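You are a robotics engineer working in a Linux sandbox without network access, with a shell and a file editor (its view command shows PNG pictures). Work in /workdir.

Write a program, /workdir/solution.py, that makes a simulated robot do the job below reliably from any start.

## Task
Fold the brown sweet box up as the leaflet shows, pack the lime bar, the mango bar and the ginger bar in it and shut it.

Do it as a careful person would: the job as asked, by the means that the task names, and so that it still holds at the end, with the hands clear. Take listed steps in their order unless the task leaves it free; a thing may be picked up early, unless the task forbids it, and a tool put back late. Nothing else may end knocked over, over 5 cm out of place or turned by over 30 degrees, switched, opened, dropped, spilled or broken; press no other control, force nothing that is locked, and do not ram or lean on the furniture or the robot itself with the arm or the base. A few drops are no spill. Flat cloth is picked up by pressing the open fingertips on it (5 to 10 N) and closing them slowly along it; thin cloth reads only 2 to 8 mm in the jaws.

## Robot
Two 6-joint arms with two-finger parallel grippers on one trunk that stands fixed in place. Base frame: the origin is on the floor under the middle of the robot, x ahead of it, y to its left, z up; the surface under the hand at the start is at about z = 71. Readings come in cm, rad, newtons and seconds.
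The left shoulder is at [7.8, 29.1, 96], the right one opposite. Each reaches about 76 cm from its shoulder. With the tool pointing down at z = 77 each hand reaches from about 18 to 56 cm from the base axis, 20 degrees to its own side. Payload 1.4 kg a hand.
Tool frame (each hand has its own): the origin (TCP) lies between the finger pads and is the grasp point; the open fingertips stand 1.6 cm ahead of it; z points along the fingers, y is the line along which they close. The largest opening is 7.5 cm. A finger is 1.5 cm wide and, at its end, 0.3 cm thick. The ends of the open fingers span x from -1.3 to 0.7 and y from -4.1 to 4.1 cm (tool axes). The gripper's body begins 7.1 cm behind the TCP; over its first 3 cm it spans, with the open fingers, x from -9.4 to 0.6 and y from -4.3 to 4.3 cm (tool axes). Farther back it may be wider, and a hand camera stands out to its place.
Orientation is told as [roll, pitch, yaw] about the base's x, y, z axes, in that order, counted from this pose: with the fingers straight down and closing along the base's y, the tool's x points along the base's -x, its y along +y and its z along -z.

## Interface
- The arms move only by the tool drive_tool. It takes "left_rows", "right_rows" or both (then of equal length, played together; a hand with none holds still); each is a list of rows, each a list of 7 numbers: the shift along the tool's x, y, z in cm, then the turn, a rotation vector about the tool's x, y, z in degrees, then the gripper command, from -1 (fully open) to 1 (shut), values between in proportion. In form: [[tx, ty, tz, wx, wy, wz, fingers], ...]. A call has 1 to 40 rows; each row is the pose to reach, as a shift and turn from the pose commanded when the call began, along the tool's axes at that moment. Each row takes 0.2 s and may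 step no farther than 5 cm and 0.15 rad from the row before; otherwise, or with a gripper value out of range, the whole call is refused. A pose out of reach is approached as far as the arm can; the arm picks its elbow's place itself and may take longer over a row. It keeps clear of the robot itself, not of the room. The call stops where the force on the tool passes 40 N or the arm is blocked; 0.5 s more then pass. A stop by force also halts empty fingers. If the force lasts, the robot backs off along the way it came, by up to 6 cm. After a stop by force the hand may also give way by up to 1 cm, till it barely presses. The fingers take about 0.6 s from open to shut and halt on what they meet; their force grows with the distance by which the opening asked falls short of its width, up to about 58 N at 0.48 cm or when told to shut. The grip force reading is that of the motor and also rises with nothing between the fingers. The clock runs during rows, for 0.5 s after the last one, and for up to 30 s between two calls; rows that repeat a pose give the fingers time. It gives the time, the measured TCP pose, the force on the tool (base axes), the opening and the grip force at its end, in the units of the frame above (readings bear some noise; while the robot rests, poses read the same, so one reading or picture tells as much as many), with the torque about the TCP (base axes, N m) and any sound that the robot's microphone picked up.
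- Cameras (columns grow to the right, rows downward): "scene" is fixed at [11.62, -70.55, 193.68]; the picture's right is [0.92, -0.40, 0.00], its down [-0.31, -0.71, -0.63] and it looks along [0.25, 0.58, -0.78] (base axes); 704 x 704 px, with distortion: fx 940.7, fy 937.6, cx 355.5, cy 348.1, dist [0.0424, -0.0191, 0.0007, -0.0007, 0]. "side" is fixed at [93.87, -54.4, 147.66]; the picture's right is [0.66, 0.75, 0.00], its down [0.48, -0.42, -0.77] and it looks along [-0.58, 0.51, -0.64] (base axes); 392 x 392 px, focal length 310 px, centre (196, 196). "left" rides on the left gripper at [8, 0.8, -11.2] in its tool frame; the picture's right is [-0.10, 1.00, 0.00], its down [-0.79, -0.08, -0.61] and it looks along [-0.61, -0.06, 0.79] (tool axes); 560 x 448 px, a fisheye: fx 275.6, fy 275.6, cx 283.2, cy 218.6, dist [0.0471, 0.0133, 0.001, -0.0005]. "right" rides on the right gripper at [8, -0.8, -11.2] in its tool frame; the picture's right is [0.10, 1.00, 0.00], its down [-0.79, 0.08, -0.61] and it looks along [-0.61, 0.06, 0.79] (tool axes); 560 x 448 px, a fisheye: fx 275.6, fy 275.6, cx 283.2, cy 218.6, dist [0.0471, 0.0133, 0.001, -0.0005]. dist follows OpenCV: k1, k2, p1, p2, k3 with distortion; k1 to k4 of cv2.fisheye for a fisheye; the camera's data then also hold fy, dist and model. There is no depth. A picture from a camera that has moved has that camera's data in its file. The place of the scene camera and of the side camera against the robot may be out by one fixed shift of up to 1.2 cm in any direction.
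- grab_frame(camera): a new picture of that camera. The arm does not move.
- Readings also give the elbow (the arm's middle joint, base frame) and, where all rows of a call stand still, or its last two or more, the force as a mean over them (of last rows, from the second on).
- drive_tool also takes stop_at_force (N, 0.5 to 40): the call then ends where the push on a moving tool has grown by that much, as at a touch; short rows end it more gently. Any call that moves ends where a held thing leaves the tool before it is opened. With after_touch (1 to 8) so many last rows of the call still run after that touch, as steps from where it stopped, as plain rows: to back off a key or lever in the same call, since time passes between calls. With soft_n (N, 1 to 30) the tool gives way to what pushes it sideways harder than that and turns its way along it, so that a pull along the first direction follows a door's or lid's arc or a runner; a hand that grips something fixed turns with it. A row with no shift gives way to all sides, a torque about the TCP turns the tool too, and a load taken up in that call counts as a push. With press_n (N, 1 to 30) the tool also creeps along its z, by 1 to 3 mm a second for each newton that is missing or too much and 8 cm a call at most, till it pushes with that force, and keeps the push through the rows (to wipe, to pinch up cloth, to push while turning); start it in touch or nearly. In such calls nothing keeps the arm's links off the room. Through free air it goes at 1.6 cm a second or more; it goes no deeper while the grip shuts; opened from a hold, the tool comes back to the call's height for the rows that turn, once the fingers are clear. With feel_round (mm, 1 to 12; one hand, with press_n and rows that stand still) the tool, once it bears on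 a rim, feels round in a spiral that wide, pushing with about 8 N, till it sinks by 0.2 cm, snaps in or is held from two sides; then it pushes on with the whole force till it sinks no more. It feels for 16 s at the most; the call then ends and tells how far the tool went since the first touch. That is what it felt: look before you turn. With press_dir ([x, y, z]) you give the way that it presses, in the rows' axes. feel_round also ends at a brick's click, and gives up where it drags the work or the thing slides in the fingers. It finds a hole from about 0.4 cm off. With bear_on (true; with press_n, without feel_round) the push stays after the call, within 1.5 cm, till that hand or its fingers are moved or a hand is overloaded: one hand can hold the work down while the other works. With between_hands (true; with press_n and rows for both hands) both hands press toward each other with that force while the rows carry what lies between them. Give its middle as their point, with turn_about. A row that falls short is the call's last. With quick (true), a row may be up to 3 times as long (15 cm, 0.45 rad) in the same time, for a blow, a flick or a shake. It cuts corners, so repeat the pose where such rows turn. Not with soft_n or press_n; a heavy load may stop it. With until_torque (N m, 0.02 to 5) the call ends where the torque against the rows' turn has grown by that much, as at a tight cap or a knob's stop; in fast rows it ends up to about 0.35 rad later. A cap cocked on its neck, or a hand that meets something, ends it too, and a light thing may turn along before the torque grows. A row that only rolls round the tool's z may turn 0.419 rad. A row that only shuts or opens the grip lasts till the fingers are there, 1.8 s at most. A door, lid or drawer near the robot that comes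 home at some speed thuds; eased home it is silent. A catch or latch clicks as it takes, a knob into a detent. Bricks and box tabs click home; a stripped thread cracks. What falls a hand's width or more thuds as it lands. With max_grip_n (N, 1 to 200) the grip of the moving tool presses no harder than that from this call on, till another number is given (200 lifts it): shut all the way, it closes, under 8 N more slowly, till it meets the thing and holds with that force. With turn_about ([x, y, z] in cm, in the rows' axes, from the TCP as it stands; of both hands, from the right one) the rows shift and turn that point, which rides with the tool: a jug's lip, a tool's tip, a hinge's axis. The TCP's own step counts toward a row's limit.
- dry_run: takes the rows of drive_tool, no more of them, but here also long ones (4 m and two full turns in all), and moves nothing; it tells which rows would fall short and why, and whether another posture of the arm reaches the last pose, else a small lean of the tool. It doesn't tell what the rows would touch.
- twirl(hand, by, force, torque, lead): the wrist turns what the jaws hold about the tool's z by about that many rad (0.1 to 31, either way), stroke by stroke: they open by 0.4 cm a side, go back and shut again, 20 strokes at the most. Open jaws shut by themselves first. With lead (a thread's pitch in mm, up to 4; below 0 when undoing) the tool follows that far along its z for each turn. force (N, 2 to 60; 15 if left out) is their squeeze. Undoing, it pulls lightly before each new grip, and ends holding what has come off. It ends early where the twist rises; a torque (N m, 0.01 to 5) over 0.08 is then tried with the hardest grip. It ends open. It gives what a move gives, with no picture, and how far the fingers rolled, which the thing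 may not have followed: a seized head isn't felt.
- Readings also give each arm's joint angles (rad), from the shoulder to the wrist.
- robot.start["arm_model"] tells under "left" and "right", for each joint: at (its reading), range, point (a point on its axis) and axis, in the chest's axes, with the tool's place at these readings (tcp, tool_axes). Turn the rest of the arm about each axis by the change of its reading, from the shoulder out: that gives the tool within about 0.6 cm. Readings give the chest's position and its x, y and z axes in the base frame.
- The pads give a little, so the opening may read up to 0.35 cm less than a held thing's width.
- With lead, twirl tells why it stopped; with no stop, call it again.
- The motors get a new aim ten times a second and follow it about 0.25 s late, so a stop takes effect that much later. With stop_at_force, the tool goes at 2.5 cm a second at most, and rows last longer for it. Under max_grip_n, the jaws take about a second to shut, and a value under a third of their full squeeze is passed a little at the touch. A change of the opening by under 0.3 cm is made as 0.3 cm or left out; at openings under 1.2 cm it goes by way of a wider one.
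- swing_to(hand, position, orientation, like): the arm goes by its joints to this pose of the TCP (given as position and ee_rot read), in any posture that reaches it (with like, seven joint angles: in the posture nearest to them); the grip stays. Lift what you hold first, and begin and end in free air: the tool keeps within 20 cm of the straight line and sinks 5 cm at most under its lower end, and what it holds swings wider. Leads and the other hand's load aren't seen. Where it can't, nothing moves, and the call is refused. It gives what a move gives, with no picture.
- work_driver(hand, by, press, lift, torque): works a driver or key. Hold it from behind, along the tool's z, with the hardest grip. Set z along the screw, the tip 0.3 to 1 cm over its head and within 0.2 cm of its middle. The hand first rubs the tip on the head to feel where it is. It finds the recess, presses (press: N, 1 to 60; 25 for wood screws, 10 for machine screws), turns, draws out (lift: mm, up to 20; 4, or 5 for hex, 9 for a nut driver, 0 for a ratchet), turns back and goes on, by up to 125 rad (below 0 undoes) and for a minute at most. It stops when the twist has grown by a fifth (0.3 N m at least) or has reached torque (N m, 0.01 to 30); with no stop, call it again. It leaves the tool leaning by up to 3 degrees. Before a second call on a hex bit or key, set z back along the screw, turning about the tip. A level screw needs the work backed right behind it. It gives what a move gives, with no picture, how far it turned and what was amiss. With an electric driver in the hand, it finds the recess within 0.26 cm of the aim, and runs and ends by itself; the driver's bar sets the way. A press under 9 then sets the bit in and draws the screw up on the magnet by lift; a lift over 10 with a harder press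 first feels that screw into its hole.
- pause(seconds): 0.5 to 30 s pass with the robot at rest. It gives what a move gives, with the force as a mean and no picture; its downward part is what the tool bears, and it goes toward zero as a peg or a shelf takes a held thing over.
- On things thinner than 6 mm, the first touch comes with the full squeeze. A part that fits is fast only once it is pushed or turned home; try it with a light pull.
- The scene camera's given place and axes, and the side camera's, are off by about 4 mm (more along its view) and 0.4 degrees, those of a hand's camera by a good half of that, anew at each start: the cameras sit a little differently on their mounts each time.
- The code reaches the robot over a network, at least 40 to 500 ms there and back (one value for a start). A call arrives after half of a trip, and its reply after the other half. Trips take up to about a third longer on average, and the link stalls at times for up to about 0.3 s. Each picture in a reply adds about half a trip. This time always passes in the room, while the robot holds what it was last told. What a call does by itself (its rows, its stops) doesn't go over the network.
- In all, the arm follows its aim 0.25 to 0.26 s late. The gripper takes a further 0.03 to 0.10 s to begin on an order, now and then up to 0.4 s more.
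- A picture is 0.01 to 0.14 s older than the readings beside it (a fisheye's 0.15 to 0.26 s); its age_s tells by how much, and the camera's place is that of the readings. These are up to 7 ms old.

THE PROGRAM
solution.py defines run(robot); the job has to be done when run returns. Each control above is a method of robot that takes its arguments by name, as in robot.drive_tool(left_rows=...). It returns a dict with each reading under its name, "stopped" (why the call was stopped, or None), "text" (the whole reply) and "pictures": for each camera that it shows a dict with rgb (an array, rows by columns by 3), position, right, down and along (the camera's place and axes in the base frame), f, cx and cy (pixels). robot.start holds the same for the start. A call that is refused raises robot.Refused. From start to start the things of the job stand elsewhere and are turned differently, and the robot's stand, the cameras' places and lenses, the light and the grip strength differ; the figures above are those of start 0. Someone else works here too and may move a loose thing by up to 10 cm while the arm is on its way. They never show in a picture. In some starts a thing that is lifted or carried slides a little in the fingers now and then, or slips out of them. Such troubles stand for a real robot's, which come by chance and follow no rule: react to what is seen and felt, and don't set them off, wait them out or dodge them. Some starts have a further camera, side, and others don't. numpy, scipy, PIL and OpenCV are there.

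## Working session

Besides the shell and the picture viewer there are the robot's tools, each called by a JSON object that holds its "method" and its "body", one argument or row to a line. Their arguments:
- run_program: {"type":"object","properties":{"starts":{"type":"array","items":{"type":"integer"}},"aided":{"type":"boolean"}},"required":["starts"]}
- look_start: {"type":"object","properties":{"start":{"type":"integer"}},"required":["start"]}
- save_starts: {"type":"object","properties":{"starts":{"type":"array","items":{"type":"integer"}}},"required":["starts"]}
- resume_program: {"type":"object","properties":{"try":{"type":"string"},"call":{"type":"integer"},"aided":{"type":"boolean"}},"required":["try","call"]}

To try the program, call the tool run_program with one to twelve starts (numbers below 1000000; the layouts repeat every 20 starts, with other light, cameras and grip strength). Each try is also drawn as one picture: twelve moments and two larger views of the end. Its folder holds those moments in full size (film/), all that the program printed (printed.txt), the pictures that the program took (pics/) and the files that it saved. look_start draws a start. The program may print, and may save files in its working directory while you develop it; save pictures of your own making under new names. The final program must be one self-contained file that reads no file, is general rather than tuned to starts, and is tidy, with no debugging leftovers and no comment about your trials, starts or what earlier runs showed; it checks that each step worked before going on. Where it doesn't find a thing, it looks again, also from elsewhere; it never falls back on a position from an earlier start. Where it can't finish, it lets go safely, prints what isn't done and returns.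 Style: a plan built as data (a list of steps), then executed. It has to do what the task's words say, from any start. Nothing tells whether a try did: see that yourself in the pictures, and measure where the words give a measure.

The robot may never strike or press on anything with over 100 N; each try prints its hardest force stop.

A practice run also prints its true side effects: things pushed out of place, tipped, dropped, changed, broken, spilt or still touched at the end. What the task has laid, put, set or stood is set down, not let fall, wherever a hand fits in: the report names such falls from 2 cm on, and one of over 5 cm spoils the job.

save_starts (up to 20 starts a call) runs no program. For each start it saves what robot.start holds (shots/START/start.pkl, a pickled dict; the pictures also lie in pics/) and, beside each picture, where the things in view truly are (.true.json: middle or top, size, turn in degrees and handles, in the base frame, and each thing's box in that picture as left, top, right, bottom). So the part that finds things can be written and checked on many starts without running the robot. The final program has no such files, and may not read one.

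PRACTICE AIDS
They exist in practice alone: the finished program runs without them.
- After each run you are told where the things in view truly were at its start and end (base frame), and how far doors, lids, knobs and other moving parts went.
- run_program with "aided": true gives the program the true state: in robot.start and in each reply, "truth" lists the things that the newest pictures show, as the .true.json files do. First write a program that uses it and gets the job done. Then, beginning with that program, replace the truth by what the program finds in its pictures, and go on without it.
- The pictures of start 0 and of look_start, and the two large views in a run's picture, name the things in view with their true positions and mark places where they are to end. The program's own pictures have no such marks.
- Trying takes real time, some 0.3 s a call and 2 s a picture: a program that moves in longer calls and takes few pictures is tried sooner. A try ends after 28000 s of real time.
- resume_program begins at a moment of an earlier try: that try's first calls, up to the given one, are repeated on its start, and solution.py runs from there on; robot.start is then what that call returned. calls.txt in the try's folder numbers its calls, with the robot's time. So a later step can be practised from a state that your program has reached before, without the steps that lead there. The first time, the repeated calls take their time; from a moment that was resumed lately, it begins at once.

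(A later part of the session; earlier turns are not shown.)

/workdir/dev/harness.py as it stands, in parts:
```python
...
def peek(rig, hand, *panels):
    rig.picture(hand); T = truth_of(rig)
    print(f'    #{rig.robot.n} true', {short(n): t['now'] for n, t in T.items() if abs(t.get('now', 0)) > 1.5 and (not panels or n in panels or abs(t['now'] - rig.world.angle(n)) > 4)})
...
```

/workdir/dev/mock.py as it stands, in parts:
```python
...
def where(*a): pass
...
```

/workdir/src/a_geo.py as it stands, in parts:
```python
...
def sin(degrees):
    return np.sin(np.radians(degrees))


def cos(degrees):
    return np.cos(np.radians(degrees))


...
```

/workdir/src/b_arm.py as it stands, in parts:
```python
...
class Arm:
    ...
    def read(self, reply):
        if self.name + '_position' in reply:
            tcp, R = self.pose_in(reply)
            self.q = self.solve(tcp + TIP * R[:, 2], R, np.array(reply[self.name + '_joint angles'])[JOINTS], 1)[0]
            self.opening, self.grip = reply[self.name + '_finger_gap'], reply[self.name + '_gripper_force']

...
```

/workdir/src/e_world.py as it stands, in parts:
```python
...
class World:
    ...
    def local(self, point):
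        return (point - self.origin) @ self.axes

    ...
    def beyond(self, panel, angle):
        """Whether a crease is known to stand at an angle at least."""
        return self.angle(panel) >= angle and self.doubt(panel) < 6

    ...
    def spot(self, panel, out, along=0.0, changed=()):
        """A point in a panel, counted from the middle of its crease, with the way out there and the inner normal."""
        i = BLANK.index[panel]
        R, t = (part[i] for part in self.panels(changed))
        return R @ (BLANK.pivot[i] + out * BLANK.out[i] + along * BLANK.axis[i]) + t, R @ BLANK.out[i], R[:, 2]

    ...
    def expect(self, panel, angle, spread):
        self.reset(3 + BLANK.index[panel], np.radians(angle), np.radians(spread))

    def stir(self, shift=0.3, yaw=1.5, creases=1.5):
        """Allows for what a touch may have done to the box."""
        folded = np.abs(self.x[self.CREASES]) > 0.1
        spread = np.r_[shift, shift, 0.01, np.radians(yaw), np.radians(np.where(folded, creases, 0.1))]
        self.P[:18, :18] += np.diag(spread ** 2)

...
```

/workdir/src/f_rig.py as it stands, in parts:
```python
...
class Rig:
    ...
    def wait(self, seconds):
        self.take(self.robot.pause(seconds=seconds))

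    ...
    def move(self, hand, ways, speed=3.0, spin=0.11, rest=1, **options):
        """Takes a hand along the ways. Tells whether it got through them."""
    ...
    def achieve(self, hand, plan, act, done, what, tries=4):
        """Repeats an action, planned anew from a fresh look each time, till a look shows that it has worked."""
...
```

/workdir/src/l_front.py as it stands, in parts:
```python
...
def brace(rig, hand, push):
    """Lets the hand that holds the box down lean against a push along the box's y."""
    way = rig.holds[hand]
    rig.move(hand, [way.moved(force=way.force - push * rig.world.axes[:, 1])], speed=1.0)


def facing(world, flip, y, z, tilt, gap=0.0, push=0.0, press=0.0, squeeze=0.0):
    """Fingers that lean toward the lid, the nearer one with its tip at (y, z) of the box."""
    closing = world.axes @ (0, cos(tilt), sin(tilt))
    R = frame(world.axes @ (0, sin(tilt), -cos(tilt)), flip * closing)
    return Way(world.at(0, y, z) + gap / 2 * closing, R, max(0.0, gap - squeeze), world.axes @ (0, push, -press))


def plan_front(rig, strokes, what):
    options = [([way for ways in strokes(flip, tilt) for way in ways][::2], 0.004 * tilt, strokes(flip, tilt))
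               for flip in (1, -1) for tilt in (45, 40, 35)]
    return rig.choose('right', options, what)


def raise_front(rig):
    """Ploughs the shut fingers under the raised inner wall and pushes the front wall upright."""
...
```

```bash
cd /workdir && cat src/j_slide.py src/k_ears.py src/l_front.py dev/x2.py dev/harness.py dev/mk.py dev/mock.py
```

```text
# ---------------------------------------------------------------- sliding the box

def drag_box(rig, x, y, slack=2.5):
    """Presses the shut fingers on the base and drags the box to a place, unless it is near enough."""
    world, arm = rig.world, rig.arms['left']
    if world.origin[0] > x - 1.5 and np.linalg.norm((x, y) - world.origin[:2]) < slack:
        return

    def plan():
        point = world.at(np.clip(44 - world.origin[0], -3, 3), 0, HALF_CARD)
        way = Way(point, leaning(heading(point - arm.points[0]), 0, 0), 0)
        return [[way.moved(8 * EZ), way.moved(EZ), way.moved(-0.3 * EZ), way.moved(force=-10 * EZ)]]

    for _ in range(5):
        ways, = rig.approach('left', plan)
        shift = np.r_[(x, y) - world.origin[:2], 0]
        if np.linalg.norm(shift) < 1.3:
            return
        rig.move('left', ways[1:2], max_grip_n=10)
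        rig.move('left', ways[2:], speed=0.8)
        before, pull = arm.pose()[0], 2.0
        for _ in range(4):
            rig.move('left', [ways[-1].moved(shift, force=pull * unit(shift) - 10 * EZ)], speed=0.7)
            short = (before + shift - arm.pose()[0]) @ unit(shift)
            if short < 0.4:
                break
            pull += min(1.5 * short, 2)
        world.x[:2] += (arm.pose()[0] - before)[:2]
        rig.lift_off('left')
        world.stir(1.2, 3)
    raise Failed('the blank does not come along')


def slide_box(rig, x, y, yaw):
    """Takes the box by its near side and slides it to where both hands reach it."""
    world = rig.world

    def plan():
        options = []
        point, out, normal = world.spot('left side', 1.8)
        for flip in (1, -1):
            grasp = Way(point, frame(-out, flip * normal), 0)
            carry = []
            for s in np.linspace(0, 1, 6):
                Q = turn(EZ, s * (yaw - world.yaw))
                middle = world.origin + s * np.array([x - world.origin[0], y - world.origin[1], 0])
                carry.append(Way(middle + Q @ (point - world.origin) + 0.25 * EZ, Q @ grasp.R, 0))
            options.append(([grasp, carry[-1]], 0, [grasp.moved(5 * out, 3.5), grasp.moved(gap=3.5), grasp] + carry))
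        return [rig.choose('left', options, 'the near side')]

    for _ in range(4):
        ways, = rig.approach('left', plan)
        if np.hypot(x - world.origin[0], y - world.origin[1]) < 1.2 and abs(yaw - world.yaw) < 4:
            return
        rig.move('left', ways[:2], speed=1.5, max_grip_n=18)
        rig.move('left', ways[2:3], rest=7)
        rig.move('left', ways[3:] + [ways[-1].moved(-0.25 * EZ)], speed=1.0, spin=0.06)
        rig.move('left', [ways[-1].moved(-0.25 * EZ, 3.5)], rest=3)
        rig.move('left', [ways[-1].moved(-5 * ways[-1].R[:, 2], 3.5)], speed=1.5)
        world.x[[0, 1, 3]] = x, y, np.radians(yaw)
        world.stir(1, 4)
    raise Failed('the box does not come along')


# ---------------------------------------------------------------- pushing with one hand while the other holds

FINGERS = np.array([(x, y, -h) for h in np.arange(0, 8.1, 0.5) for x in (0.6, -0.8 - h) for y in (-0.3 - 0.23 * h, 0.3 + 0.23 * h)])


def hold_down(rig, hand, y, azimuth, tilt, roll, force):
    """Presses the shut fingers on the middle line of the base, tilted toward an azimuth of the box, and leaves them there."""
    world = rig.world

    def plan():
        point, rims, options = world.at(0, y, HALF_CARD), world.rims(), []
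        for more_azimuth in (0, -8, 8, -16, 16, -24, 24):
            for more_tilt in (0, -5, -10):
                R = leaning(world.yaw + azimuth + more_azimuth, tilt + more_tilt, roll)
                way = Way(point - min(FINGERS[:4] @ R.T, key=lambda corner: corner[2]), R, 0, at=point)
                ways = [way.moved(7 * EZ), way.moved(EZ), way.moved(-0.3 * EZ), way.moved(force=-force / 2 * EZ),
                        way.moved(force=-force * EZ)]
                if way.clearance(rims) > 0.6:
                    options.append((ways[::4], -0.002 * abs(more_azimuth) - 0.006 * abs(more_tilt), ways))
        return [rig.choose(hand, options, 'the base')]

    ways, = rig.approach(hand, plan)
    rig.move(hand, ways[:2], max_grip_n=10)
    if not rig.move(hand, ways[2:], speed=0.8):
        raise Failed(f'the {hand} hand cannot hold the box down')
    rig.holds[hand] = ways[-1]
    where(rig, hand, 'hold')  # DEV


def plan_ear(rig, hand, ear, goal):
    """Ways that bring the shut fingers down behind an ear, push it round and let it go."""
    world, start, side = rig.world, rig.world.angle(ear), ear.split()[0] + ' side'
    radius, top = (4.6 if 'front' in ear else 3.9), world.origin[2] + 4.6
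    toward = heading(world.spot(ear, 0)[0] - rig.arms[hand].points[0])
    rims = world.rims([ear])

    def pushing(R, angle, force=0.0):
        point, _, normal = world.spot(ear, radius, changed={ear: angle})
        tip = np.r_[point[:2], world.origin[2] + np.interp(angle, (0, 90, goal), (1.8, 3.3, 1.3))]
        fingers = tip + FINGERS @ R.T
        height = top + 6 * sin(max(angle, 0)) * cos(world.angle(side))
        reach = ((fingers[fingers[:, 2] < height] - point) @ normal).max() + HALF_CARD
        flat = unit(normal * (1, 1, 0))
        return Way(tip - reach * flat / (flat @ normal), R, 0, force * flat, point), reach

    options = []
    for tilt in (0, 12, 22, 32):
        for roll in range(-105, 106, 15):
            R = leaning(toward, tilt, roll)
            ways, reaches = zip(*(pushing(R, angle) for angle in np.linspace(start - 14, goal, 5)))
            if min(way.clearance(rims) for way in ways) > 0.3:
                options.append((ways, -0.03 * reaches[-1] - 0.03 * np.mean(reaches) - 0.002 * tilt, R))
    R = rig.choose(hand, options, 'the ' + ear)
    first = pushing(R, start - 14)[0]
    push = [pushing(R, angle, np.interp(angle, (start, goal), (0.2, 0.6)))[0] for angle in np.arange(goal, start - 10, -10)[::-1]]
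    back = [pushing(R, angle)[0] for angle in np.linspace(goal - 10, springs_to(goal) - 22, 6)]
    return [first.moved(6 * EZ), first], push, back + [back[-1].moved(6 * EZ)]


def fold_ear(rig, hand, ear):
    world, side, goals = rig.world, ear.split()[0] + ' side', [148]

    def act(down, push, back):
        rig.move(hand, down, speed=1.5, max_grip_n=10)
        rig.move(hand, push, speed=1.0)
        last = rig.insist(hand, push[-1], unit(push[-1].force), 3)
        print('     force', last.force)  # DEV
        peek(rig, hand, ear)  # DEV
        rig.wait(4)
        rig.move(hand, back, speed=1.2)
        world.stir()
        world.expect(ear, springs_to(goals[-1]), 20)
        world.expect(side, world.angle(side) - 1, 4)
        goals.append(goals[-1] + 4)

    rig.achieve(hand, lambda: plan_ear(rig, hand, ear, goals[-1]), act, lambda: world.beyond(ear, 79), f'the {ear} does not stay folded')


def let_go(rig, hand):
    rig.lift_off(hand, 9)
    rig.park(hand)


# ---------------------------------------------------------------- the front wall

def brace(rig, hand, push):
    """Lets the hand that holds the box down lean against a push along the box's y."""
    way = rig.holds[hand]
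    rig.move(hand, [way.moved(force=way.force - push * rig.world.axes[:, 1])], speed=1.0)


def facing(world, flip, y, z, tilt, gap=0.0, push=0.0, press=0.0, squeeze=0.0):
    """Fingers that lean toward the lid, the nearer one with its tip at (y, z) of the box."""
    closing = world.axes @ (0, cos(tilt), sin(tilt))
    R = frame(world.axes @ (0, sin(tilt), -cos(tilt)), flip * closing)
    return Way(world.at(0, y, z) + gap / 2 * closing, R, max(0.0, gap - squeeze), world.axes @ (0, push, -press))


def plan_front(rig, strokes, what):
    options = [([way for ways in strokes(flip, tilt) for way in ways][::2], 0.004 * tilt, strokes(flip, tilt))
               for flip in (1, -1) for tilt in (45, 40, 35)]
    return rig.choose('right', options, what)


def raise_front(rig):
    """Ploughs the shut fingers under the raised inner wall and pushes the front wall upright."""
    world = rig.world

    def strokes(flip, tilt):
        edge = world.local(world.spot('inner wall', 5.0)[0])
        start = min(edge[1], -11) - 1.5
        path = [(-15.4, 1.0, 0.5), (-13.8, 2.6, 1.5), (-12, 3.1, 3), (-9.5, 3.1, 4), (-7.6, 3.2, 5)]
        push = [facing(world, flip, y, z, tilt, push=force) for y, z, force in path if y > start + 1]
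        down = [facing(world, flip, start, z, tilt) for z in (max(edge[2] + 2, 7), world.local(push[0].tip)[2] + 0.1)]
        return down, push, [facing(world, flip, y, z, tilt) for y, z in ((-9.5, 3), (-14, 3), (-16, 10))]

    def act(down, push, back):
        brace(rig, 'left', 3)
        rig.move('right', down, speed=1.5, max_grip_n=10)
        for way in push:  # DEV
            rig.move('right', [way], speed=0.8); where(rig, 'right'); peek(rig, 'right', 'front wall', 'wall top', 'inner wall')  # DEV
        last = rig.insist('right', push[-1], world.axes[:, 1], 8)
        print(last.force); where(rig, 'right'); where(rig, 'left'); peek(rig, 'right', 'front wall')  # DEV
        rig.wait(4)
        rig.move('right', back, speed=1.2)
        world.stir(0.5)
        for panel, angle, spread in (('front wall', 46, 12), ('wall top', 3, 4), ('inner wall', world.angle('inner wall') + 3, 8)):
            world.expect(panel, angle, spread)

    rig.achieve('right', lambda: plan_front(rig, strokes, 'the front wall'), act, lambda: world.beyond('front wall', 35),
                'the front wall does not stay up')


def roll_front(rig):
    """Folds the wall top and the inner wall over the ears and pinches the wall till the tabs click."""
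    world = rig.world

    def strokes(flip, tilt):
        def leading(y, z, push=0.0, press=0.0):
            return facing(world, flip, y - 4.6 * cos(tilt), z - 4.6 * sin(tilt), tilt, 4.6, push, press)

        start = min(world.local(world.spot('inner wall', out)[0])[1] for out in (0, 5)) - 1.5
        down = [leading(start, z) for z in (13, 7.8)]
        over = [leading(-6.8 + 3.3 * sin(bend), 5.1 + 3.3 * cos(bend), 3, 3 * sin(bend)) for bend in (0, 20, 40, 60)]
        shape = [(3.8, 4.1, 24, 3, 4.5), (3.3, 3.5, 8, 2.5, 5), (2.4, 2.5, 2, 2, 4), (1.9, 1.7, 0, 1.5, 2), (1.9, 1.0, 0, 1.5, 1)]
        under = [facing(world, flip, -7.3, z, lean, gap, push, press, 0.2) for z, gap, lean, push, press in shape]
        return down, over + under

    down, roll = rig.approach('right', lambda: plan_front(rig, strokes, 'the inner wall'))
    rig.move('right', down, speed=1.5, max_grip_n=30)
    for way in roll + [roll[-1].moved(gap=0)]:  # DEV
        rig.move('right', [way], speed=0.8, spin=0.06, rest=2); where(rig, 'right'); peek(rig, 'right', 'front wall', 'wall top', 'inner wall')  # DEV
    rig.wait(3)
    rig.move('right', [roll[-1].moved(gap=3, force=(0, 0, 0))], rest=3)
    peek(rig, 'right')  # DEV
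    rig.lift_off('right', 7)
    for panel in ('front wall', 'wall top', 'inner wall'):
        world.expect(panel, 88, 8)
    rig.look('right')
def find(rig):
    rig.world.update('left',rig.robot.start['pictures']['left']); rig.survey('left')
def park(rig,h): rig.park(h)
def survey(rig,h): rig.survey(h)
P=(40.5,17.5)
STEPS=[('find',find),
 ('side',fold_flap,'left side',79,141,(46,17.5,8)),
 ('slide',slide_box,*P,-10),
 ('far',fold_flap,'right side',79,141,P),
 ('iw',fold_flap,'inner wall',27,62,P),
 ('parkl',park,'left'),
 ('surv',survey,'right'),
 ('holdr',hold_down,'right',-2.5,75,36,90,14),
 ('lbe',fold_ear,'left','left back ear'),
 ('rbe',fold_ear,'left','right back ear'),
 ('gor',let_go,'right'),
 ('holdl',hold_down,'left',2.5,-90,33,180,20),
 ('lfe',fold_ear,'right','left front ear'),
 ('rfe',fold_ear,'right','right front ear'),
 ('up',raise_front),
 ('parkr',park,'right'),
 ('offl',lambda rig: rig.lift_off('left',9)),
 ('drag',drag_box,40,10.5),
 ('holdl2',hold_down,'left',3.5,-90,33,180,16),
 ('roll',roll_front),
]
def main(rig):
    names=[s[0] for s in STEPS]
    for name,f,*a in STEPS[names.index(FROM) if FROM else 0:]:
        snap(rig,name)
        if name==UNTIL: return
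        f(rig,*a)
    snap(rig,'end')


# ================= dev harness
import pickle, base64, time, zlib
np.set_printoptions(precision=2, suppress=True, linewidth=170)
class Proxy:
    def __init__(s, robot, n0):
        s.r, s.n, s.log, s.start, s.Refused, s.truth = robot, n0, [], robot.start, robot.Refused, robot.start.get('truth')
    def __getattr__(s, name):
        f = getattr(s.r, name)
        def call(**k):
            r = f(**k); s.n += 1; s.t = r.get('time_s')
            if r.get('truth'): s.truth = r['truth']
            s.log.append((s.n, name, k, {a: b for a, b in r.items() if a not in ('pictures', 'text')}))
            odd = [f'{a}={str(r[a])[:90]}' for a in r if not a.startswith(('left_', 'right_', 'chest')) and a not in ('stopped', 'text', 'time_s', 'truth', 'pictures', 'taken') and 'allow' not in a and 'stop' not in a]
            if r.get('stopped') or odd: print(f'   #{s.n}', r.get('stopped') or '', *odd)
            return r
        return call
def short(n): return ''.join(w[0] for w in n.split()) if ' ' in n else n
def truth_of(rig): return {t['name'].replace('brown sweet box', '').strip(): t for t in rig.robot.truth or []}
LOOKS = []
_update = World.update
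def _upd(self, hand, picture):
    rig = RIG[0]; rob = rig.robot
    LOOKS.append((rob.n, hand, pickle.dumps(self), rob.truth))
    _fit = World.fit; got = []
    def fit(s, h, v): got.append(_fit(s, h, v)); return got[-1]
    World.fit = fit
    try: ok = _update(self, hand, picture)
    finally: World.fit = _fit
    f, moved = got[-1]; T = truth_of(rig); b = T.get(''); out = []
    for n in BLANK.names[1:]:
        a, t = self.angle(n), T.get(n, {}).get('now')
        if abs(a) > 2 or (t and abs(t) > 2):
            if VERBOSE or self.doubt(n) > 3 or (t is not None and abs(t - a) > 2.5) or abs(a - LAST.get(n, 0)) > 3:
                out.append(f"{short(n)} {a:.0f}" + (f"~{self.doubt(n):.0f}" if self.doubt(n) > 2 else '') + (f"/{t:.0f}" if t is not None else ''))
        LAST[n] = a
    e = '' if not b else f" err({self.x[0]-b['centre'][0]:.1f} {self.x[1]-b['centre'][1]:.1f} {self.x[2]-b['centre'][2]:.1f} {self.yaw-b['yaw']:.0f} t{b.get('tilt')})"
    print(f"  #{rob.n} {hand[0]} {'' if ok else 'NOT SEEN '}{'WIDE ' if moved else ''}{f.share:.2f}/{f.seen:.0f} box {self.x[0]:.1f} {self.x[1]:.1f} {self.yaw:.0f}{e}", *out)
    return ok
World.update = _upd
RIG, LAST, VERBOSE, SNAPS = [None], {}, False, {}
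def snap(rig, name):
    r = rig.take(rig.robot.pause(seconds=0.5)); rob = rig.robot; rig.robot = None; rig.heard = ''
    SNAPS[rob.n] = (name, pickle.dumps(rig.__dict__), [r['time_s'], *r['left_position'], *r['right_position']]); rig.robot = rob
    print(f'== {name} @{rob.n} t={r["time_s"]}')
    finish()
FROM = None
def begin(robot):
    global FROM
    r = robot.start
    if r.get('time_s', 0) > 0.1:
        key = np.array([r['time_s'], *r['left_position'], *r['right_position']])
        n, FROM, k, blob = min(STATES, key=lambda s: np.abs(key - s[2]).sum()); print('resumed', FROM, n, 'mismatch', np.abs(key - k).max().round(2))
        rig = Rig.__new__(Rig); rig.__dict__.update(Loader(io.BytesIO(zlib.decompress(base64.b64decode(blob)))).load()); rig.robot = Proxy(robot, n)
        rig.__dict__.setdefault('holds', {})
        for a in rig.arms.values(): a.__dict__.setdefault('adrift', False)
    else: rig = Rig(Proxy(robot, 0))
    RIG[0] = rig; return rig
import io, sys, types
class Loader(pickle.Unpickler):
    def find_class(s, m, n): return globals()[n] if n in ('Arm', 'World', 'Way', 'Rig') else super().find_class(m, n)
_m = types.ModuleType('boxdev'); sys.modules['boxdev'] = _m
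for _c in (Arm, World, Way, Rig): _c.__module__ = 'boxdev'; setattr(_m, _c.__name__, _c)
def finish():
    pickle.dump(dict(log=RIG[0].robot.log, looks=LOOKS, snaps=SNAPS, moves=MOVES), open('dev.pkl', 'wb'))
MOVES = []
_move = Rig.move
def _mv(self, hand, ways, *a, **k):
    arm = self.arms[hand]; q0, c0 = arm.q.copy(), arm.command.copy(); r = _move(self, hand, ways, *a, **k)
    MOVES.append(dict(n=self.robot.n, hand=hand, q0=q0, c0=c0, q=arm.q.copy(), c=arm.command.copy(), aim=arm.aim.copy(), load=arm.load.copy(), g=arm.weight(arm.q), ok=r)); return r
Rig.move = _mv
def where(rig, hand, tag=''):
    tip, R = rig.arms[hand].pose(); w = rig.world; a = rig.arms[hand]
    print(f'    {tag} {hand[0]} tip', w.local(tip), 'z', R[:, 2] @ w.axes, 'dq', np.degrees(a.q - a.aim).round(1), 'gap', a.opening)
def run(robot):
    import contextlib, traceback
    with open('out.txt', 'w', buffering=1) as f, contextlib.redirect_stdout(f):
        rig = begin(robot)
        try: main(rig)
        except Exception: traceback.print_exc(limit=-3, file=f)
        finally: finish()
def peek(rig, hand, *panels):
    rig.picture(hand); T = truth_of(rig)
    print(f'    #{rig.robot.n} true', {short(n): t['now'] for n, t in T.items() if abs(t.get('now', 0)) > 1.5 and (not panels or n in panels or abs(t['now'] - rig.world.angle(n)) > 4)})
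def tell(rig,hand,panel,tag=''):
    rig.picture(hand); T=truth_of(rig); a=rig.arms[hand]; tip,R=a.pose(); w=rig.world; i=BLANK.index[panel]
    out=w.axes@BLANK.out[i]; o=w.at(*BLANK.pivot[i]); c=R[:,1]*np.sign(R[:,1]@out)
    inner,outer=tip-c*a.opening/2-o,tip+c*a.opening/2-o
    r=[l for l in rig.robot.log if hand+'_gripper_force' in l[3]][-1][3]
    print(f"   #{rig.robot.n} {np.round(tag,2) if not isinstance(tag,str) else tag} tilt {np.degrees(np.arcsin(c[2])):.1f} in {inner@out:.2f} gap {a.opening:.2f} G {r[hand+'_gripper_force']} a {T.get(panel,{}).get('now')}")
#!/usr/bin/env python3
"""mk.py exp.py [RUNprefix:stepname ...] ; env LIMIT UNTIL"""
import sys,glob,pickle,base64,zlib,os,py_compile
os.chdir('/workdir')
s=''.join(open(f).read() for f in sorted(glob.glob('src/*.py')))
states=[]
for a in sys.argv[2:]:
    run,step=a.split(':')
    for f in glob.glob(f'runs/{run}/dev.pkl') or sorted(glob.glob(f'runs/{run}*/dev.pkl')):
        for n,(name,blob,key) in pickle.load(open(f,'rb'))['snaps'].items():
            if name==step: states.append((n,name,key,base64.b64encode(zlib.compress(blob)).decode())); print(f.split('/')[1],n,name)
s+='UNTIL=%r\n'%os.environ.get('UNTIL')
s+=f'STATES={states!r}\n'+open('dev/harness.py').read()+open(sys.argv[1]).read()+'\n'+open('dev/guard.py').read().replace('LIMIT_S',os.environ.get('LIMIT','600'))
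open('solution.py','w').write(s); py_compile.compile('solution.py',doraise=True)
# kinematic dry test of planning code (no pictures): returns a rig with the box at a pose
exec(open('/workdir/dev/lib.py').read())
class FakeRobot:
    def __init__(s,st): s.start=load_start(st)
def where(*a): pass
peek=tell=where
def put(rig,h,way):
    arm=rig.arms[h]; true,aim,load,_=arm.plan(way,arm.seed(way.tip)); arm.q=arm.aim=aim; arm.load=load; arm.command=aim+load/STIFFNESS; arm.gap=arm.opening=way.gap
    full=0.01*arm.jacobian(true).T@way.wrench(); z=way.R[:,2]; w=rig.world
    return f"{h[0]} at {w.local(way.tip).round(1)} tilt {np.degrees(np.arccos(-z[2])):.0f} az {heading(z)-w.yaw:.0f} x {heading(way.R[:,0])-w.yaw:.0f} q {np.degrees(true).round()} cap {np.linalg.norm(load)/(np.linalg.norm(full)+1e-9):.2f}"
def fake(st=1,x=48,y=18,yaw=-6,**ang):
    rig=Rig(FakeRobot(st)); rig.world.x[:4]=x,y,73.15,np.radians(yaw)
    for k,v in ang.items(): rig.world.expect(k.replace('_',' '),v,1)
    for h in HANDS:
        arm=rig.arms[h]; az=25*np.sign(arm.points[0,1]); put(rig,h,Way(np.r_[arm.points[0,:2]+24*np.array([cos(az),sin(az)]),96],leaning(az,0,0),7))
    rig.approach=lambda h,plan,done=lambda:False: None if done() else plan(); rig.look=lambda h: True
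    def move(h,ways,*a,**k): rig.said=put(rig,h,ways[-1]); return True
    rig.move=move; rig.wait=lambda s:0
    return rig
def why(rig,hand,ways,coming=None):
    arm=rig.arms[hand]; other=rig.arms[OTHER[hand]].room(coming); q=arm.seed(ways[0].tip); worst={}
    for k,way in enumerate(ways):
        q,aim,load,miss=arm.plan(way,q); c=aim+load/STIFFNESS; room=np.minimum(np.minimum(aim,c)-arm.range[:,0],arm.range[:,1]-np.maximum(aim,c)); b=arm.balls(q,c)
        ap=np.linalg.norm(b[:,None,:3]-other[:,:3],axis=2)-b[:,None,3]-other[:,3]
        for n,v in ((f'J{room.argmin()+1}',room.min()),('miss',0.2-miss),('J4stop',WRIST_STOP-q[3]),('elbow',(min(aim[2],c[2])-0.35)/2),('beam',(b[:10,0]-b[:10,3]).min()/40-0.35),('apart',(ap.min()-1)/25)):
            if v<worst.get(n,(0.12,))[0]: worst[n]=(v,k)
    return ' '.join(f'{n}={v:.2f}@{k}' for n,(v,k) in worst.items()) or 'ok'
def verbose(n=8):
    def choose(self,hand,options,what,coming=None):
        print('   ',what,' | '.join(why(self,hand,o[0],coming) for o in options[:n])); return CH(self,hand,options,what,coming)
    Rig.choose=choose if n else CH
CH=Rig.choose
```

```bash
cd /workdir && ls runs | tail -8 && ls runs/044*/ && cat runs/044*/out.txt | head -70; ls v start0/pics; cat dev/guard.py dev/lib.py dev/pics.py
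```

```text
038_start1
039_start16
040_start1
041_start1
041_start16
042_start1
043_start1
044_start1
calls.txt
dev.pkl
film
film.png
out.txt
pics
printed.txt
solution.py
resumed up 414 mismatch 0.02
== up @415 t=728.6
  #418 r 0.81/119 box 41.0 18.4 -9 err(-1.8 -0.2 0.1 0 t0) ls 80/81 lfe 83/87 lbe 84/84 rs 73/71 rfe 87/90 rbe 82/81 iw 31/30
     r tip [  0.23 -15.65   0.98] z [ 0.    0.7  -0.71] dq [-0.4 -0.1 -0.1  0.4  0.2 -0.2] gap 0.0
    #422 true {'iw': 32.1, 'wt': 1.8, 'lfe': 87.4}
     r tip [  0.25 -14.14   2.45] z [-0.    0.7  -0.72] dq [-0.4  0.1 -0.6  1.4  0.3 -0.3] gap 0.0
    #424 true {'iw': 44.0, 'wt': 6.0, 'fw': 6.3, 'lfe': 87.4}
     r tip [  0.24 -13.16   2.56] z [-0.    0.68 -0.73] dq [-1.1 -0.   0.2  2.1  0.4 -0.8] gap 0.0
    #426 true {'iw': 56.3, 'wt': 11.0, 'fw': 9.0, 'lfe': 87.4}
     r tip [ 0.31 -9.11  3.66] z [ 0.    0.72 -0.69] dq [-0.1 -0.1 -0.5 -0.8 -0.6  0.1] gap 0.0
    #428 true {'iw': 127.7, 'fw': 6.6, 'wt': 9.5, 'lfe': 87.4}
     r tip [ 0.37 -5.58  5.18] z [ 0.01  0.76 -0.65] dq [ 0.8 -0.3 -1.3 -3.7 -1.4  0.9] gap 0.0
    #430 true {'lfe': 87.4, 'iw': 63.8}
[0.78 4.94 0.  ]
     r tip [ 0.37 -5.58  5.18] z [ 0.01  0.76 -0.65] dq [ 0.8 -0.3 -1.3 -3.7 -1.4  0.9] gap 0.0
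     l tip [0.07 1.72 0.07] z [-0.01 -0.54 -0.84] dq [ 0.3  0.4  0.1 -0.2  0.7  0. ] gap 0.04
    #431 true {'lfe': 87.4, 'iw': 63.8}
  #435 r 0.84/126 box 41.1 18.4 -9 err(-1.7 -0.2 0.1 -0 t0) lfe 82/87 rfe 86/90 wt 5~3/-0 iw 45~3/54
  #438 r 0.78/96 box 41.1 18.4 -9 err(-1.7 -0.2 0.1 -0 t0) lfe 82/87 rfe 86/90 wt 5~3/-0 iw 45~3/54
     r tip [  0.29 -15.07   1.27] z [ 0.01  0.72 -0.7 ] dq [ 0.   0.  -0.5 -0.5 -0.1  0.2] gap 0.0
    #442 true {'iw': 53.7, 'lfe': 87.4}
     r tip [  0.22 -13.69   2.67] z [ 0.    0.71 -0.7 ] dq [-0.1  0.2 -0.2 -0.5 -0.2  0. ] gap 0.0
    #444 true {'iw': 67.5, 'fw': 3.5, 'lfe': 87.4}
     r tip [  0.47 -11.35   3.86] z [ 0.01  0.73 -0.69] dq [ 0.  -0.2 -0.7 -1.  -0.6  0.3] gap 0.0
    #446 true {'iw': 104.1, 'wt': 5.6, 'fw': 5.3, 'lfe': 87.4}
     r tip [ 0.15 -8.05  4.44] z [ 0.01  0.74 -0.67] dq [ 0.8 -0.3 -1.2 -1.8 -0.8  0.7] gap 0.0
    #448 true {'iw': 64.4, 'lfe': 87.4}
     r tip [ 0.23 -5.54  5.2 ] z [ 0.01  0.76 -0.65] dq [ 1.  -0.6 -0.9 -4.  -1.   1.1] gap 0.0
    #450 true {'lfe': 87.4, 'iw': 64.4}
[0.8  4.94 0.  ]
     r tip [ 0.23 -5.54  5.2 ] z [ 0.01  0.76 -0.65] dq [ 1.  -0.6 -0.9 -4.  -1.   1.1] gap 0.0
     l tip [-0.02  1.76  0.08] z [-0.01 -0.54 -0.84] dq [ 0.3  0.4  0.1 -0.2  0.7  0.1] gap 0.04
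    #451 true {'lfe': 87.4, 'iw': 64.4}
  #455 r 0.79/115 box 41.1 18.5 -9 err(-1.7 -0.1 0.1 -0 t0) lfe 83/87 rfe 86/90 wt 3~3/-0 iw 48~3/55
  #458 r 0.76/96 box 41.1 18.5 -9 err(-1.7 -0.1 0.1 -0 t0) lfe 82/87 rfe 86/90 wt 2~3/-0 iw 47~3/55
     r tip [  0.21 -15.19   1.26] z [ 0.01  0.71 -0.7 ] dq [ 0.  -0.2 -0.2 -0.3  0.  -0. ] gap 0.0
    #462 true {'iw': 54.7, 'lfe': 87.4, 'rfe': 90.2}
     r tip [  0.25 -13.62   2.68] z [ 0.01  0.71 -0.7 ] dq [ 0.1 -0.  -0.1 -0.6  0.4  0.2] gap 0.0
    #464 true {'iw': 70.0, 'wt': 1.6, 'fw': 3.6, 'rfe': 90.2, 'lfe': 87.4}
     r tip [  0.31 -11.44   3.9 ] z [ 0.01  0.72 -0.69] dq [ 0.1 -0.5 -0.3 -0.9 -0.4  0.2] gap 0.0
    #466 true {'iw': 103.7, 'wt': 5.7, 'fw': 5.7, 'rfe': 90.2, 'lfe': 87.4}
     r tip [ 0.13 -8.24  4.4 ] z [ 0.01  0.74 -0.67] dq [ 0.7 -0.5 -0.8 -1.8 -0.8  0.5] gap 0.0
    #468 true {'iw': 65.1, 'rfe': 90.2, 'lfe': 87.4}
     r tip [ 0.33 -5.62  5.12] z [ 0.01  0.76 -0.65] dq [ 0.8 -0.3 -1.2 -3.8 -1.4  0.8] gap 0.0
    #470 true {'rfe': 90.2, 'lfe': 87.4, 'iw': 65.1}
[0.79 4.94 0.  ]
     r tip [ 0.33 -5.62  5.12] z [ 0.01  0.76 -0.65] dq [ 0.8 -0.3 -1.2 -3.8 -1.4  0.8] gap 0.0
     l tip [0.01 1.71 0.08] z [-0.01 -0.54 -0.84] dq [ 0.3  0.4  0.1 -0.2  0.7  0.1] gap 0.04
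    #471 true {'rfe': 90.2, 'lfe': 87.4, 'iw': 65.1}
  #475 r 0.83/126 box 41.1 18.4 -9 err(-1.7 -0.2 0.1 -0 t0) lfe 83/87 rfe 86/90 iw 49~3/54
  #478 r 0.75/97 box 41.1 18.4 -9 err(-1.7 -0.2 0.1 -0 t0) lfe 82/87 rfe 86/90 iw 49~3/54
     r tip [  0.32 -15.05   1.34] z [ 0.01  0.71 -0.7 ] dq [ 0.1 -0.1 -0.5 -0.3 -0.   0.2] gap 0.0
    #482 true {'iw': 53.7, 'rfe': 90.2, 'lfe': 87.4}
     r tip [  0.12 -13.61   2.73] z [ 0.    0.71 -0.7 ] dq [ 0.1  0.  -0.2 -0.4 -0.   0. ] gap 0.0
    #484 true {'iw': 69.9, 'wt': 1.7, 'fw': 4.0, 'lfe': 87.4, 'rfe': 90.2}
     r tip [  0.38 -11.38   3.93] z [ 0.01  0.73 -0.69] dq [ 0.1 -0.5 -0.4 -1.1 -0.4  0.3] gap 0.0
    #486 true {'iw': 104.4, 'wt': 5.7, 'fw': 5.8, 'rfe': 90.2, 'lfe': 87.4}
     r tip [ 0.24 -8.01  4.5 ] z [ 0.01  0.74 -0.67] dq [ 0.8 -0.5 -0.9 -2.3 -0.5  0.6] gap 0.0
    #488 true {'iw': 65.6, 'rfe': 90.2, 'lfe': 87.4}
     r tip [ 0.28 -5.48  5.27] z [ 0.02  0.76 -0.65] dq [ 1.1 -0.6 -1.3 -3.5 -0.9  0.9] gap 0.0
    #490 true {'rfe': 90.2, 'lfe': 87.4, 'iw': 65.5}
[0.79 4.94 0.  ]
     r tip [ 0.28 -5.48  5.27] z [ 0.02  0.76 -0.65] dq [ 1.1 -0.6 -1.3 -3.5 -0.9  0.9] gap 0.0
     l tip [-0.    1.72  0.07] z [-0.01 -0.54 -0.84] dq [ 0.3  0.5 -0.  -0.   0.7  0. ] gap 0.04
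    #491 true {'rfe': 90.2, 'lfe': 87.4, 'iw': 65.5}
  #495 r 0.83/97 box 41.1 18.4 -9 err(-1.7 -0.2 0.1 -0 t0) lfe 83/87 lbe 87/84 rfe 86/90 rbe 82~3/81 iw 50~4/54
Traceback (most recent call last):
  File "solution.py", line 1465, in main
    f(rig,*a)
    ~^^^^^^^^
start0/pics:
000_left.json
000_left.png
000_right.json
000_right.png
000_scene.json
000_scene.png
000_side.json
000_side.png

v:
D.pkl
a.png
blank.png
leaflet.png
s0.png
scenes0.png
scenes1.png
scenes2.png
scenes3.png
def _guarded(inner, wall=LIMIT_S):
    def run(robot):
        import threading, os, sys, traceback, time
        main = threading.get_ident(); t0 = time.time()
        def stop():
            print('WATCHDOG'); traceback.print_stack(sys._current_frames()[main], file=sys.stdout); sys.stdout.flush(); os._exit(3)
        t = threading.Timer(wall, stop); t.daemon = True; t.start()
        try: inner(robot)
        finally: t.cancel(); print('real s', round(time.time() - t0), 'cpu', round(time.process_time()))
    return run
run = _guarded(run)
import sys,glob,json,pickle,time,os
sys.path.insert(0,'/workdir/dev')
from util import *
for f in sorted(glob.glob('/workdir/src/*.py')): exec(compile(open(f).read(),f,'exec'))
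np.set_printoptions(precision=2,suppress=True,linewidth=170)
def draw(fit,s=1.5,text=''):
    e=fit.edges(); im=cv2.resize(fit.view.picture['rgb'],None,fx=s,fy=s,interpolation=cv2.INTER_CUBIC)
    sup,ins=e.support()
    for u,a,b,o in zip(e.pixels,sup,ins,e.outline):
        c=(0,0,255) if not b else ((0,255,0) if o else (0,255,255)) if a>0.4 else ((255,0,0) if o else (255,0,255))
        cv2.circle(im,tuple(int(v) for v in ((u+0.5)*s-0.5)*16),24,c,-1,cv2.LINE_AA,4)
    cv2.putText(im,text,(5,im.shape[0]-10),0,0.55,(255,255,0),1,cv2.LINE_AA); return im
def sheet(ims,n,out='/workdir/v/a.png'):
    ims=list(ims); ims+=[ims[0]*0]*(-len(ims)%n)
    Image.fromarray(np.vstack([np.hstack(ims[k:k+n]) for k in range(0,len(ims),n)])).save(out)
def camR(p):
    u,_,v=np.linalg.svd(np.column_stack([p['right'],p['down'],p['along']])); return u@v
def loose_prior(Rb,tb,sp=1.2,sr=0.06):
    # camera error about a point 14 cm ahead of it
    c=Rb.T@(np.array([0,0,14.])-tb); M=np.eye(6); M[:3,3:]=np.array([cross(c,e) for e in np.eye(3)]).T
    S=np.eye(20)*np.radians(0.3)**2; S[:6,:6]=M@np.diag([sp**2]*3+[sr**2]*3)@M.T; return S
import io,types
class Loader(pickle.Unpickler):
    def find_class(s,m,n): return globals()[n] if m=='boxdev' else super().find_class(m,n)
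def unp(b): return Loader(io.BytesIO(b)).load()
def rundir(run=None): return f'/workdir/runs/{run}' if run and os.path.isdir(f'/workdir/runs/{run}') else sorted(glob.glob(f'/workdir/runs/{run or ""}*'))[-1]
def load_run(run=None):
    r=rundir(run); d=pickle.load(open(r+'/dev.pkl','rb')); g=[n for n,name,k,_ in d['log'] if name=='grab_frame']
    f=[p for p in sorted(glob.glob(r+'/pics/*.png')) if not os.path.basename(p).startswith('000')]
    d['pic']=dict(zip(g,f[-len(g):] if g else [])); d['dir']=r; return d
"""pics.py RUN n,n,n [crop x0,y0,x1,y1] [cols] [scale] [fit]"""
exec(open('/workdir/dev/lib.py').read())
d=load_run(sys.argv[1] if sys.argv[1]!='-' else None); o=dict(a.split('=') for a in sys.argv[3:]); ims=[]; s=float(o.get('s',1)); c=[int(v) for v in o.get('c','0,0,560,448').split(',')]
for n in map(int,sys.argv[2].split(',')):
    p=load_pic(d['pic'][n]); L=[l for l in d['looks'] if l[0]==n]
    if L and o.get('fit'):
        w=unp(L[0][2]); f,_=w.fit(L[0][1],View(p)); im=draw(f,s); print(n,round(f.share,2),round(f.seen),f.state()[2].round())
    else: im=cv2.resize(p['rgb'],None,fx=s,fy=s,interpolation=cv2.INTER_CUBIC)
    if p['rgb'].shape[0]!=448: im=cv2.resize(im,(int(560*s),int(448*s)))
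    im=im[int(c[1]*s):int(c[3]*s),int(c[0]*s):int(c[2]*s)].copy(); cv2.putText(im,str(n),(4,18),0,0.6,(255,255,0),2); ims.append(im)
sheet(ims,int(o.get('n',min(3,len(ims)))))
```

View /workdir/start0/pics/000_scene.png

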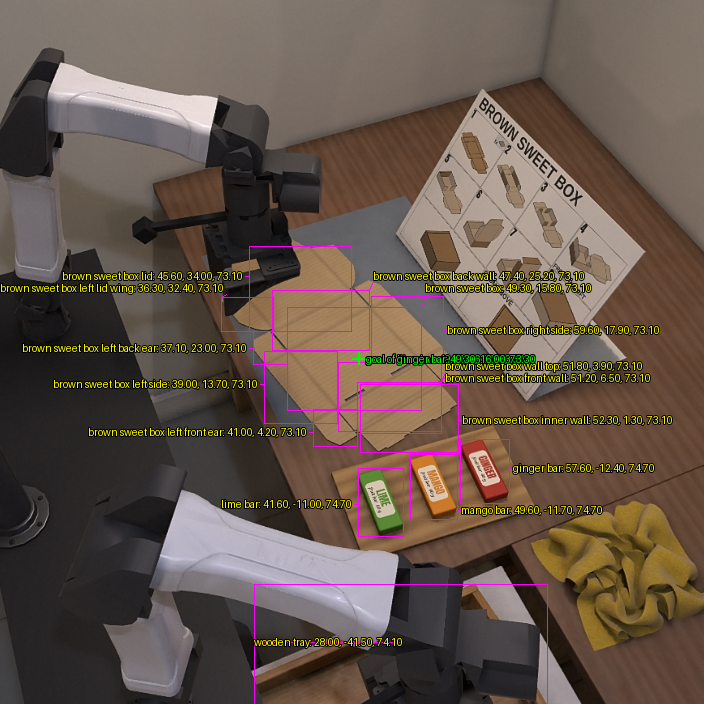

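```bash
cd /workdir && python3 - <<'E'
s=open('src/l_front.py').read()
a=s.index('def raise_front'); b=s.index('def roll_front')
s=s[:a]+'''def raise_front(rig):
    """Sets the shut fingers against the foot of the raised inner wall and swings the front wall upright."""
    world = rig.world

    def strokes(flip, tilt):
        def polar(angle, radius, inward=0.0, onward=0.0):
            return facing(world, flip, -7.3 - radius * cos(angle), radius * sin(angle), tilt, 0,
                          inward * cos(angle) + onward * sin(angle), inward * sin(angle) - onward * cos(angle))

        edge = world.local(world.spot('inner wall', 5.0)[0])
        start = min(edge[1], -11) - 1.5
        arc = [(7, 7.5, 0, 0), (8, 6.0, 1.5, 0.5), (9, 5.7, 4, 1.5), (20, 5.6, 4, 2.5), (35, 5.4, 3, 2.5), (50, 4.8, 1.5, 2.5),
               (70, 4.3, 0, 2.5), (90, 4.0, 0, 3.5)]
        push = [polar(*step) for step in arc if -7.3 - step[1] * cos(step[0]) > start + 1]
        down = [facing(world, flip, start, z, tilt) for z in (max(edge[2] + 2, 7), world.local(push[0].tip)[2] + 0.1)]
        return down, push, [facing(world, flip, y, z, tilt) for y, z in ((-9.5, 3), (-14, 3), (-16, 10))]

    def act(down, push, back):
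        brace(rig, 'left', 3)
        rig.move('right', down, speed=1.5, max_grip_n=10)
        for way in push:  # DEV
            rig.move('right', [way], speed=0.8); where(rig, 'right'); peek(rig, 'right', 'front wall', 'wall top', 'inner wall')  # DEV
        rig.wait(4)
        rig.move('right', back, speed=1.2)
        world.stir(0.5)
        for panel, angle, spread in (('front wall', 46, 12), ('wall top', 1, 2), ('inner wall', world.angle('inner wall') + 3, 8)):
            world.expect(panel, angle, spread)

    rig.achieve('right', lambda: plan_front(rig, strokes, 'the front wall'), act, lambda: world.beyond('front wall', 35),
                'the front wall does not stay up', 2)


'''+s[b:]
open('src/l_front.py','w').write(s)
E
LIMIT=900 dev/mk.py dev/x2.py 043:up
```

```text
043_start1 414 up
```

{"method": "resume_program", "body": {
  "try": "043_start1",
  "call": 414,
  "aided": true
}}

```text
start 1: the program ran to its end; ended at 892 s after 97 calls; force stops 0; side effects: none; picture: runs/045_start1/film.png
truly, at the start (base frame, cm): brown sweet box middle [48.5, 18.4, 73.1], turned -6.0 degrees; lime bar middle [40.9, -11.4, 74.7], turned -91.0 degrees; brown sweet box inside top [48.5, 18.5, 73.3], turned -6.0 degrees; mango bar middle [48.9, -11.4, 74.7], turned -91.0 degrees; ginger bar middle [56.9, -11.5, 74.7], turned -91.0 degrees; brown sweet box left side middle [38.0, 19.6, 73.1], turned to -0.0 degrees (shut 90.0, open 0.0); brown sweet box left front ear middle [36.9, 9.9, 73.1], turned to -0.0 degrees (shut 90.0, open 0.0); brown sweet box left back ear middle [39.1, 29.0, 73.1], turned to 0.0 degrees (shut 90.0, open 0.0); sweets board middle [48.9, -11.4, 73.4], turned -91.0 degrees; brown sweet box front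 wall middle [47.4, 8.9, 73.1], turned to -0.0 degrees (shut 90.0, open 0.0); brown sweet box wall top middle [47.1, 6.2, 73.1], turned to -0.0 degrees (shut 90.0, open 0.0); brown sweet box back wall middle [49.5, 27.8, 73.1], turned to -0.0 degrees (shut 90.0, open 0.0); brown sweet box inner wall middle [46.8, 3.6, 73.1], turned to 0.0 degrees (shut 90.0, open 0.0); brown sweet box left lid wing middle [41.2, 38.2, 73.1], turned to 0.0 degrees (shut 90.0, open 0.0); brown sweet box right side middle [58.9, 17.2, 73.1], turned to -0.0 degrees (shut 90.0, open 0.0); brown sweet box lid middle [50.6, 36.8, 73.1], turned to 0.0 degrees (shut 90.0, open 0.0)
truly, at the end (base frame, cm): brown sweet box middle [42.1, 11.7, 73.2], turned -10.0 degrees; lime bar middle [40.9, -11.4, 74.7], turned -91.0 degrees; brown sweet box inside top [42.2, 11.8, 73.3], turned -10.0 degrees; mango bar middle [48.9, -11.4, 74.7], turned -91.0 degrees; ginger bar middle [56.9, -11.5, 74.7], turned -91.0 degrees; brown sweet box left back ear middle [37.6, 19.7, 75.9], turned to 83.8 degrees (shut 90.0, open 0.0); brown sweet box left side middle [33.8, 13.2, 75.5], turned to 81.0 degrees (shut 90.0, open 0.0); brown sweet box left front ear middle [35.3, 5.8, 75.9], turned to 86.9 degrees (shut 90.0, open 0.0); brown sweet box back wall middle [43.8, 21.0, 73.1], turned to -0.0 degrees (shut 90.0, open 0.0); brown sweet box right back ear middle [49.8, 17.7, 76.2], turned to 80.6 degrees (shut 90.0, open 0.0); brown sweet box inner wall middle [40.0, -0.2, 78.8], turned to 30.5 degrees (shut 90.0, open 0.0); brown sweet box front wall middle [40.5, 2.8, 74.7], turned to 39.8 degrees (shut 90.0, open 0.0); brown sweet box wall top middle [40.2, 0.8, 76.4], turned to 1.2 degrees (shut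 90.0, open 0.0); brown sweet box right side middle [50.9, 10.1, 75.4], turned to 71.1 degrees (shut 90.0, open 0.0); brown sweet box right front ear middle [47.0, 3.8, 76.3], turned to 89.7 degrees (shut 90.0, open 0.0); brown sweet box left lid wing middle [36.2, 31.9, 73.2], turned to 0.2 degrees (shut 90.0, open 0.0)
truly, parts that move: brown sweet box left side turns from 90 (shut) to 0 (open) degrees: -0 at the start, -0 to 81.1 on the way, 81 at the end; brown sweet box left front ear turns from 90 (shut) to 0 (open) degrees: -0 at the start, -0 to 87.4 on the way, 86.9 at the end; brown sweet box left back ear turns from 90 (shut) to 0 (open) degrees: 0 at the start, 0 to 84.1 on the way, 83.8 at the end; brown sweet box front wall turns from 90 (shut) to 0 (open) degrees: -0 at the start, -0 to 77 on the way, 39.8 at the end; brown sweet box wall top turns from 90 (shut) to 0 (open) degrees: -0 at the start, -0.1 to 8 on the way, 1.2 at the end; brown sweet box back wall turns from 90 (shut) to 0 (open) degrees: -0 at the start, -0 to -0 on the way, -0 at the end; brown sweet box inner wall turns from 90 (shut) to 0 (open) degrees: 0 at the start, 0 to 44.9 on the way, 30.5 at the end; brown sweet box left lid wing turns from 90 (shut) to 0 (open) degrees: 0 at the start, 0 to 0.2 on the way, 0.2 at the end
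real s 203 cpu 12
```

```bash
cd /workdir && cat runs/045*/out.txt | cut -c1-190
```

```text
resumed up 414 mismatch 0.02
== up @415 t=728.6
  #418 r 0.82/119 box 41.0 18.4 -9 err(-1.8 -0.2 0.1 0 t0) ls 80/81 lfe 83/87 lbe 84/84 rs 73/71 rfe 87/90 rbe 83/81 iw 31/30
     r tip [  0.14 -15.36   0.66] z [-0.    0.7  -0.72] dq [-0.7 -0.   0.1  1.   0.1 -0.4] gap 0.0
    #422 true {'iw': 32.8, 'wt': 1.9, 'lfe': 87.4}
     r tip [  0.14 -13.44   1.03] z [-0.01  0.7  -0.71] dq [-0.4 -0.2 -0.4  1.3 -0.3 -0.2] gap 0.0
    #424 true {'iw': 44.0, 'wt': 6.0, 'fw': 5.3, 'lfe': 87.4}
     r tip [  0.22 -13.02   1.15] z [-0.    0.71 -0.71] dq [-0.4 -0.1 -0.5  0.9 -0.5 -0.2] gap 0.0
    #426 true {'iw': 44.9, 'wt': 6.7, 'fw': 7.3, 'lfe': 87.4}
     r tip [  0.26 -12.87   1.85] z [ 0.    0.7  -0.71] dq [-0.4  0.  -0.3  0.8  0.1 -0.4] gap 0.0
    #428 true {'iw': 40.7, 'wt': 6.7, 'fw': 13.3, 'lfe': 87.4}
     r tip [  0.28 -12.65   2.35] z [ 0.01  0.68 -0.73] dq [-0.7  0.2  0.3  1.2  1.2 -0.9] gap 0.0
    #430 true {'iw': 40.6, 'wt': 6.7, 'fw': 18.4, 'lfe': 87.4}
     r tip [  0.23 -12.47   2.57] z [-0.    0.66 -0.75] dq [-1.5 -0.2  1.   3.4  1.3 -1.2] gap 0.0
    #432 true {'iw': 40.6, 'wt': 6.7, 'fw': 21.4, 'lfe': 87.4}
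     r tip [  0.29 -12.07   2.59] z [-0.02  0.63 -0.77] dq [-2.6 -0.3  0.5  7.1  1.  -2.1] gap 0.0
    #434 true {'iw': 43.4, 'wt': 8.0, 'fw': 22.2, 'lfe': 87.4}
     r tip [ 0.17 -7.74  3.58] z [ 0.01  0.69 -0.73] dq [-0.1  0.  -0.2  1.4  1.3 -0.3] gap 0.0
    #436 true {'fw': 76.0, 'iw': 30.6, 'lfe': 87.4}
  #440 r 0.72/71 box 41.3 18.9 -8 err(-1.7 -0.4 0.1 -0 t0) lfe 84/87 fw 40~3/42 iw 33~6/31
== parkr @441 t=763.0
== offl @443 t=768.9
== drag @446 t=773.7
  #449 l 0.77/120 box 41.3 19.0 -8 err(-1.7 -0.2 -0.0 -0 t0)
  #459 l 0.63/100 box 40.5 12.1 -10 err(-1.8 -0.4 -0.0 0 t0)
  #469 l NOT SEEN 0.62/109 box 40.2 10.6 -10 err(-1.9 -1.1 -0.0 0 t0)
  #472 l 0.82/176 box 40.5 11.5 -10 err(-1.6 -0.2 -0.0 0 t0)
  #478 l 0.62/114 box 40.5 11.4 -10 err(-1.6 -0.3 -0.0 -0 t0)
== holdl2 @479 t=823.0
  #482 l NOT SEEN 0.57/144 box 40.5 11.4 -10 err(-1.6 -0.3 -0.0 -0 t0)
  #485 l 0.82/181 box 40.5 11.4 -10 err(-1.6 -0.3 -0.0 -0 t0)
  #488 l NOT SEEN 0.61/144 box 40.5 11.4 -10 err(-1.6 -0.3 -0.0 -0 t0)
  #491 l 0.82/181 box 40.5 11.4 -10 err(-1.6 -0.3 -0.0 -0 t0)
  #495 l NOT SEEN 0.61/137 box 40.5 11.4 -10 err(-1.6 -0.3 -0.0 -0 t0)
  #498 l 0.82/178 box 40.5 11.4 -10 err(-1.6 -0.3 -0.0 -0 t0)
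  #501 l NOT SEEN 0.58/144 box 40.5 11.4 -10 err(-1.6 -0.3 -0.0 -0 t0)
  #504 l 0.80/180 box 40.5 11.4 -10 err(-1.6 -0.3 -0.0 -0 t0)
  #508 l NOT SEEN 0.59/145 box 40.5 11.4 -10 err(-1.6 -0.3 -0.0 -0 t0)
  #511 l 0.82/179 box 40.5 11.4 -10 err(-1.6 -0.3 -0.0 -0 t0)
Traceback (most recent call last):
  File "solution.py", line 1468, in main
    f(rig,*a)
    ~^^^^^^^^
  File "solution.py", line 1203, in hold_down
    ways, = rig.approach(hand, plan)
            ~~~~~~~~~~~~^^^^^^^^^^^^
  File "solution.py", line 910, in approach
    raise Failed('the box does not stay where it is seen')
<run_path>.Failed: the box does not stay where it is seen
```

```bash
cd /workdir && python3 dev/pics.py 045 482,485 fit=1 s=1.4
```

```text
482 0.57 144 [ 0. 80. 87. 84. 70. 90. 81. 41.  0. 30. -1.  0. -0.  1. -1.]
485 0.82 181 [ 0. 81. 87. 84. 70. 90. 81. 40.  1. 30. -0.  1. -1.  1. -0.]
```

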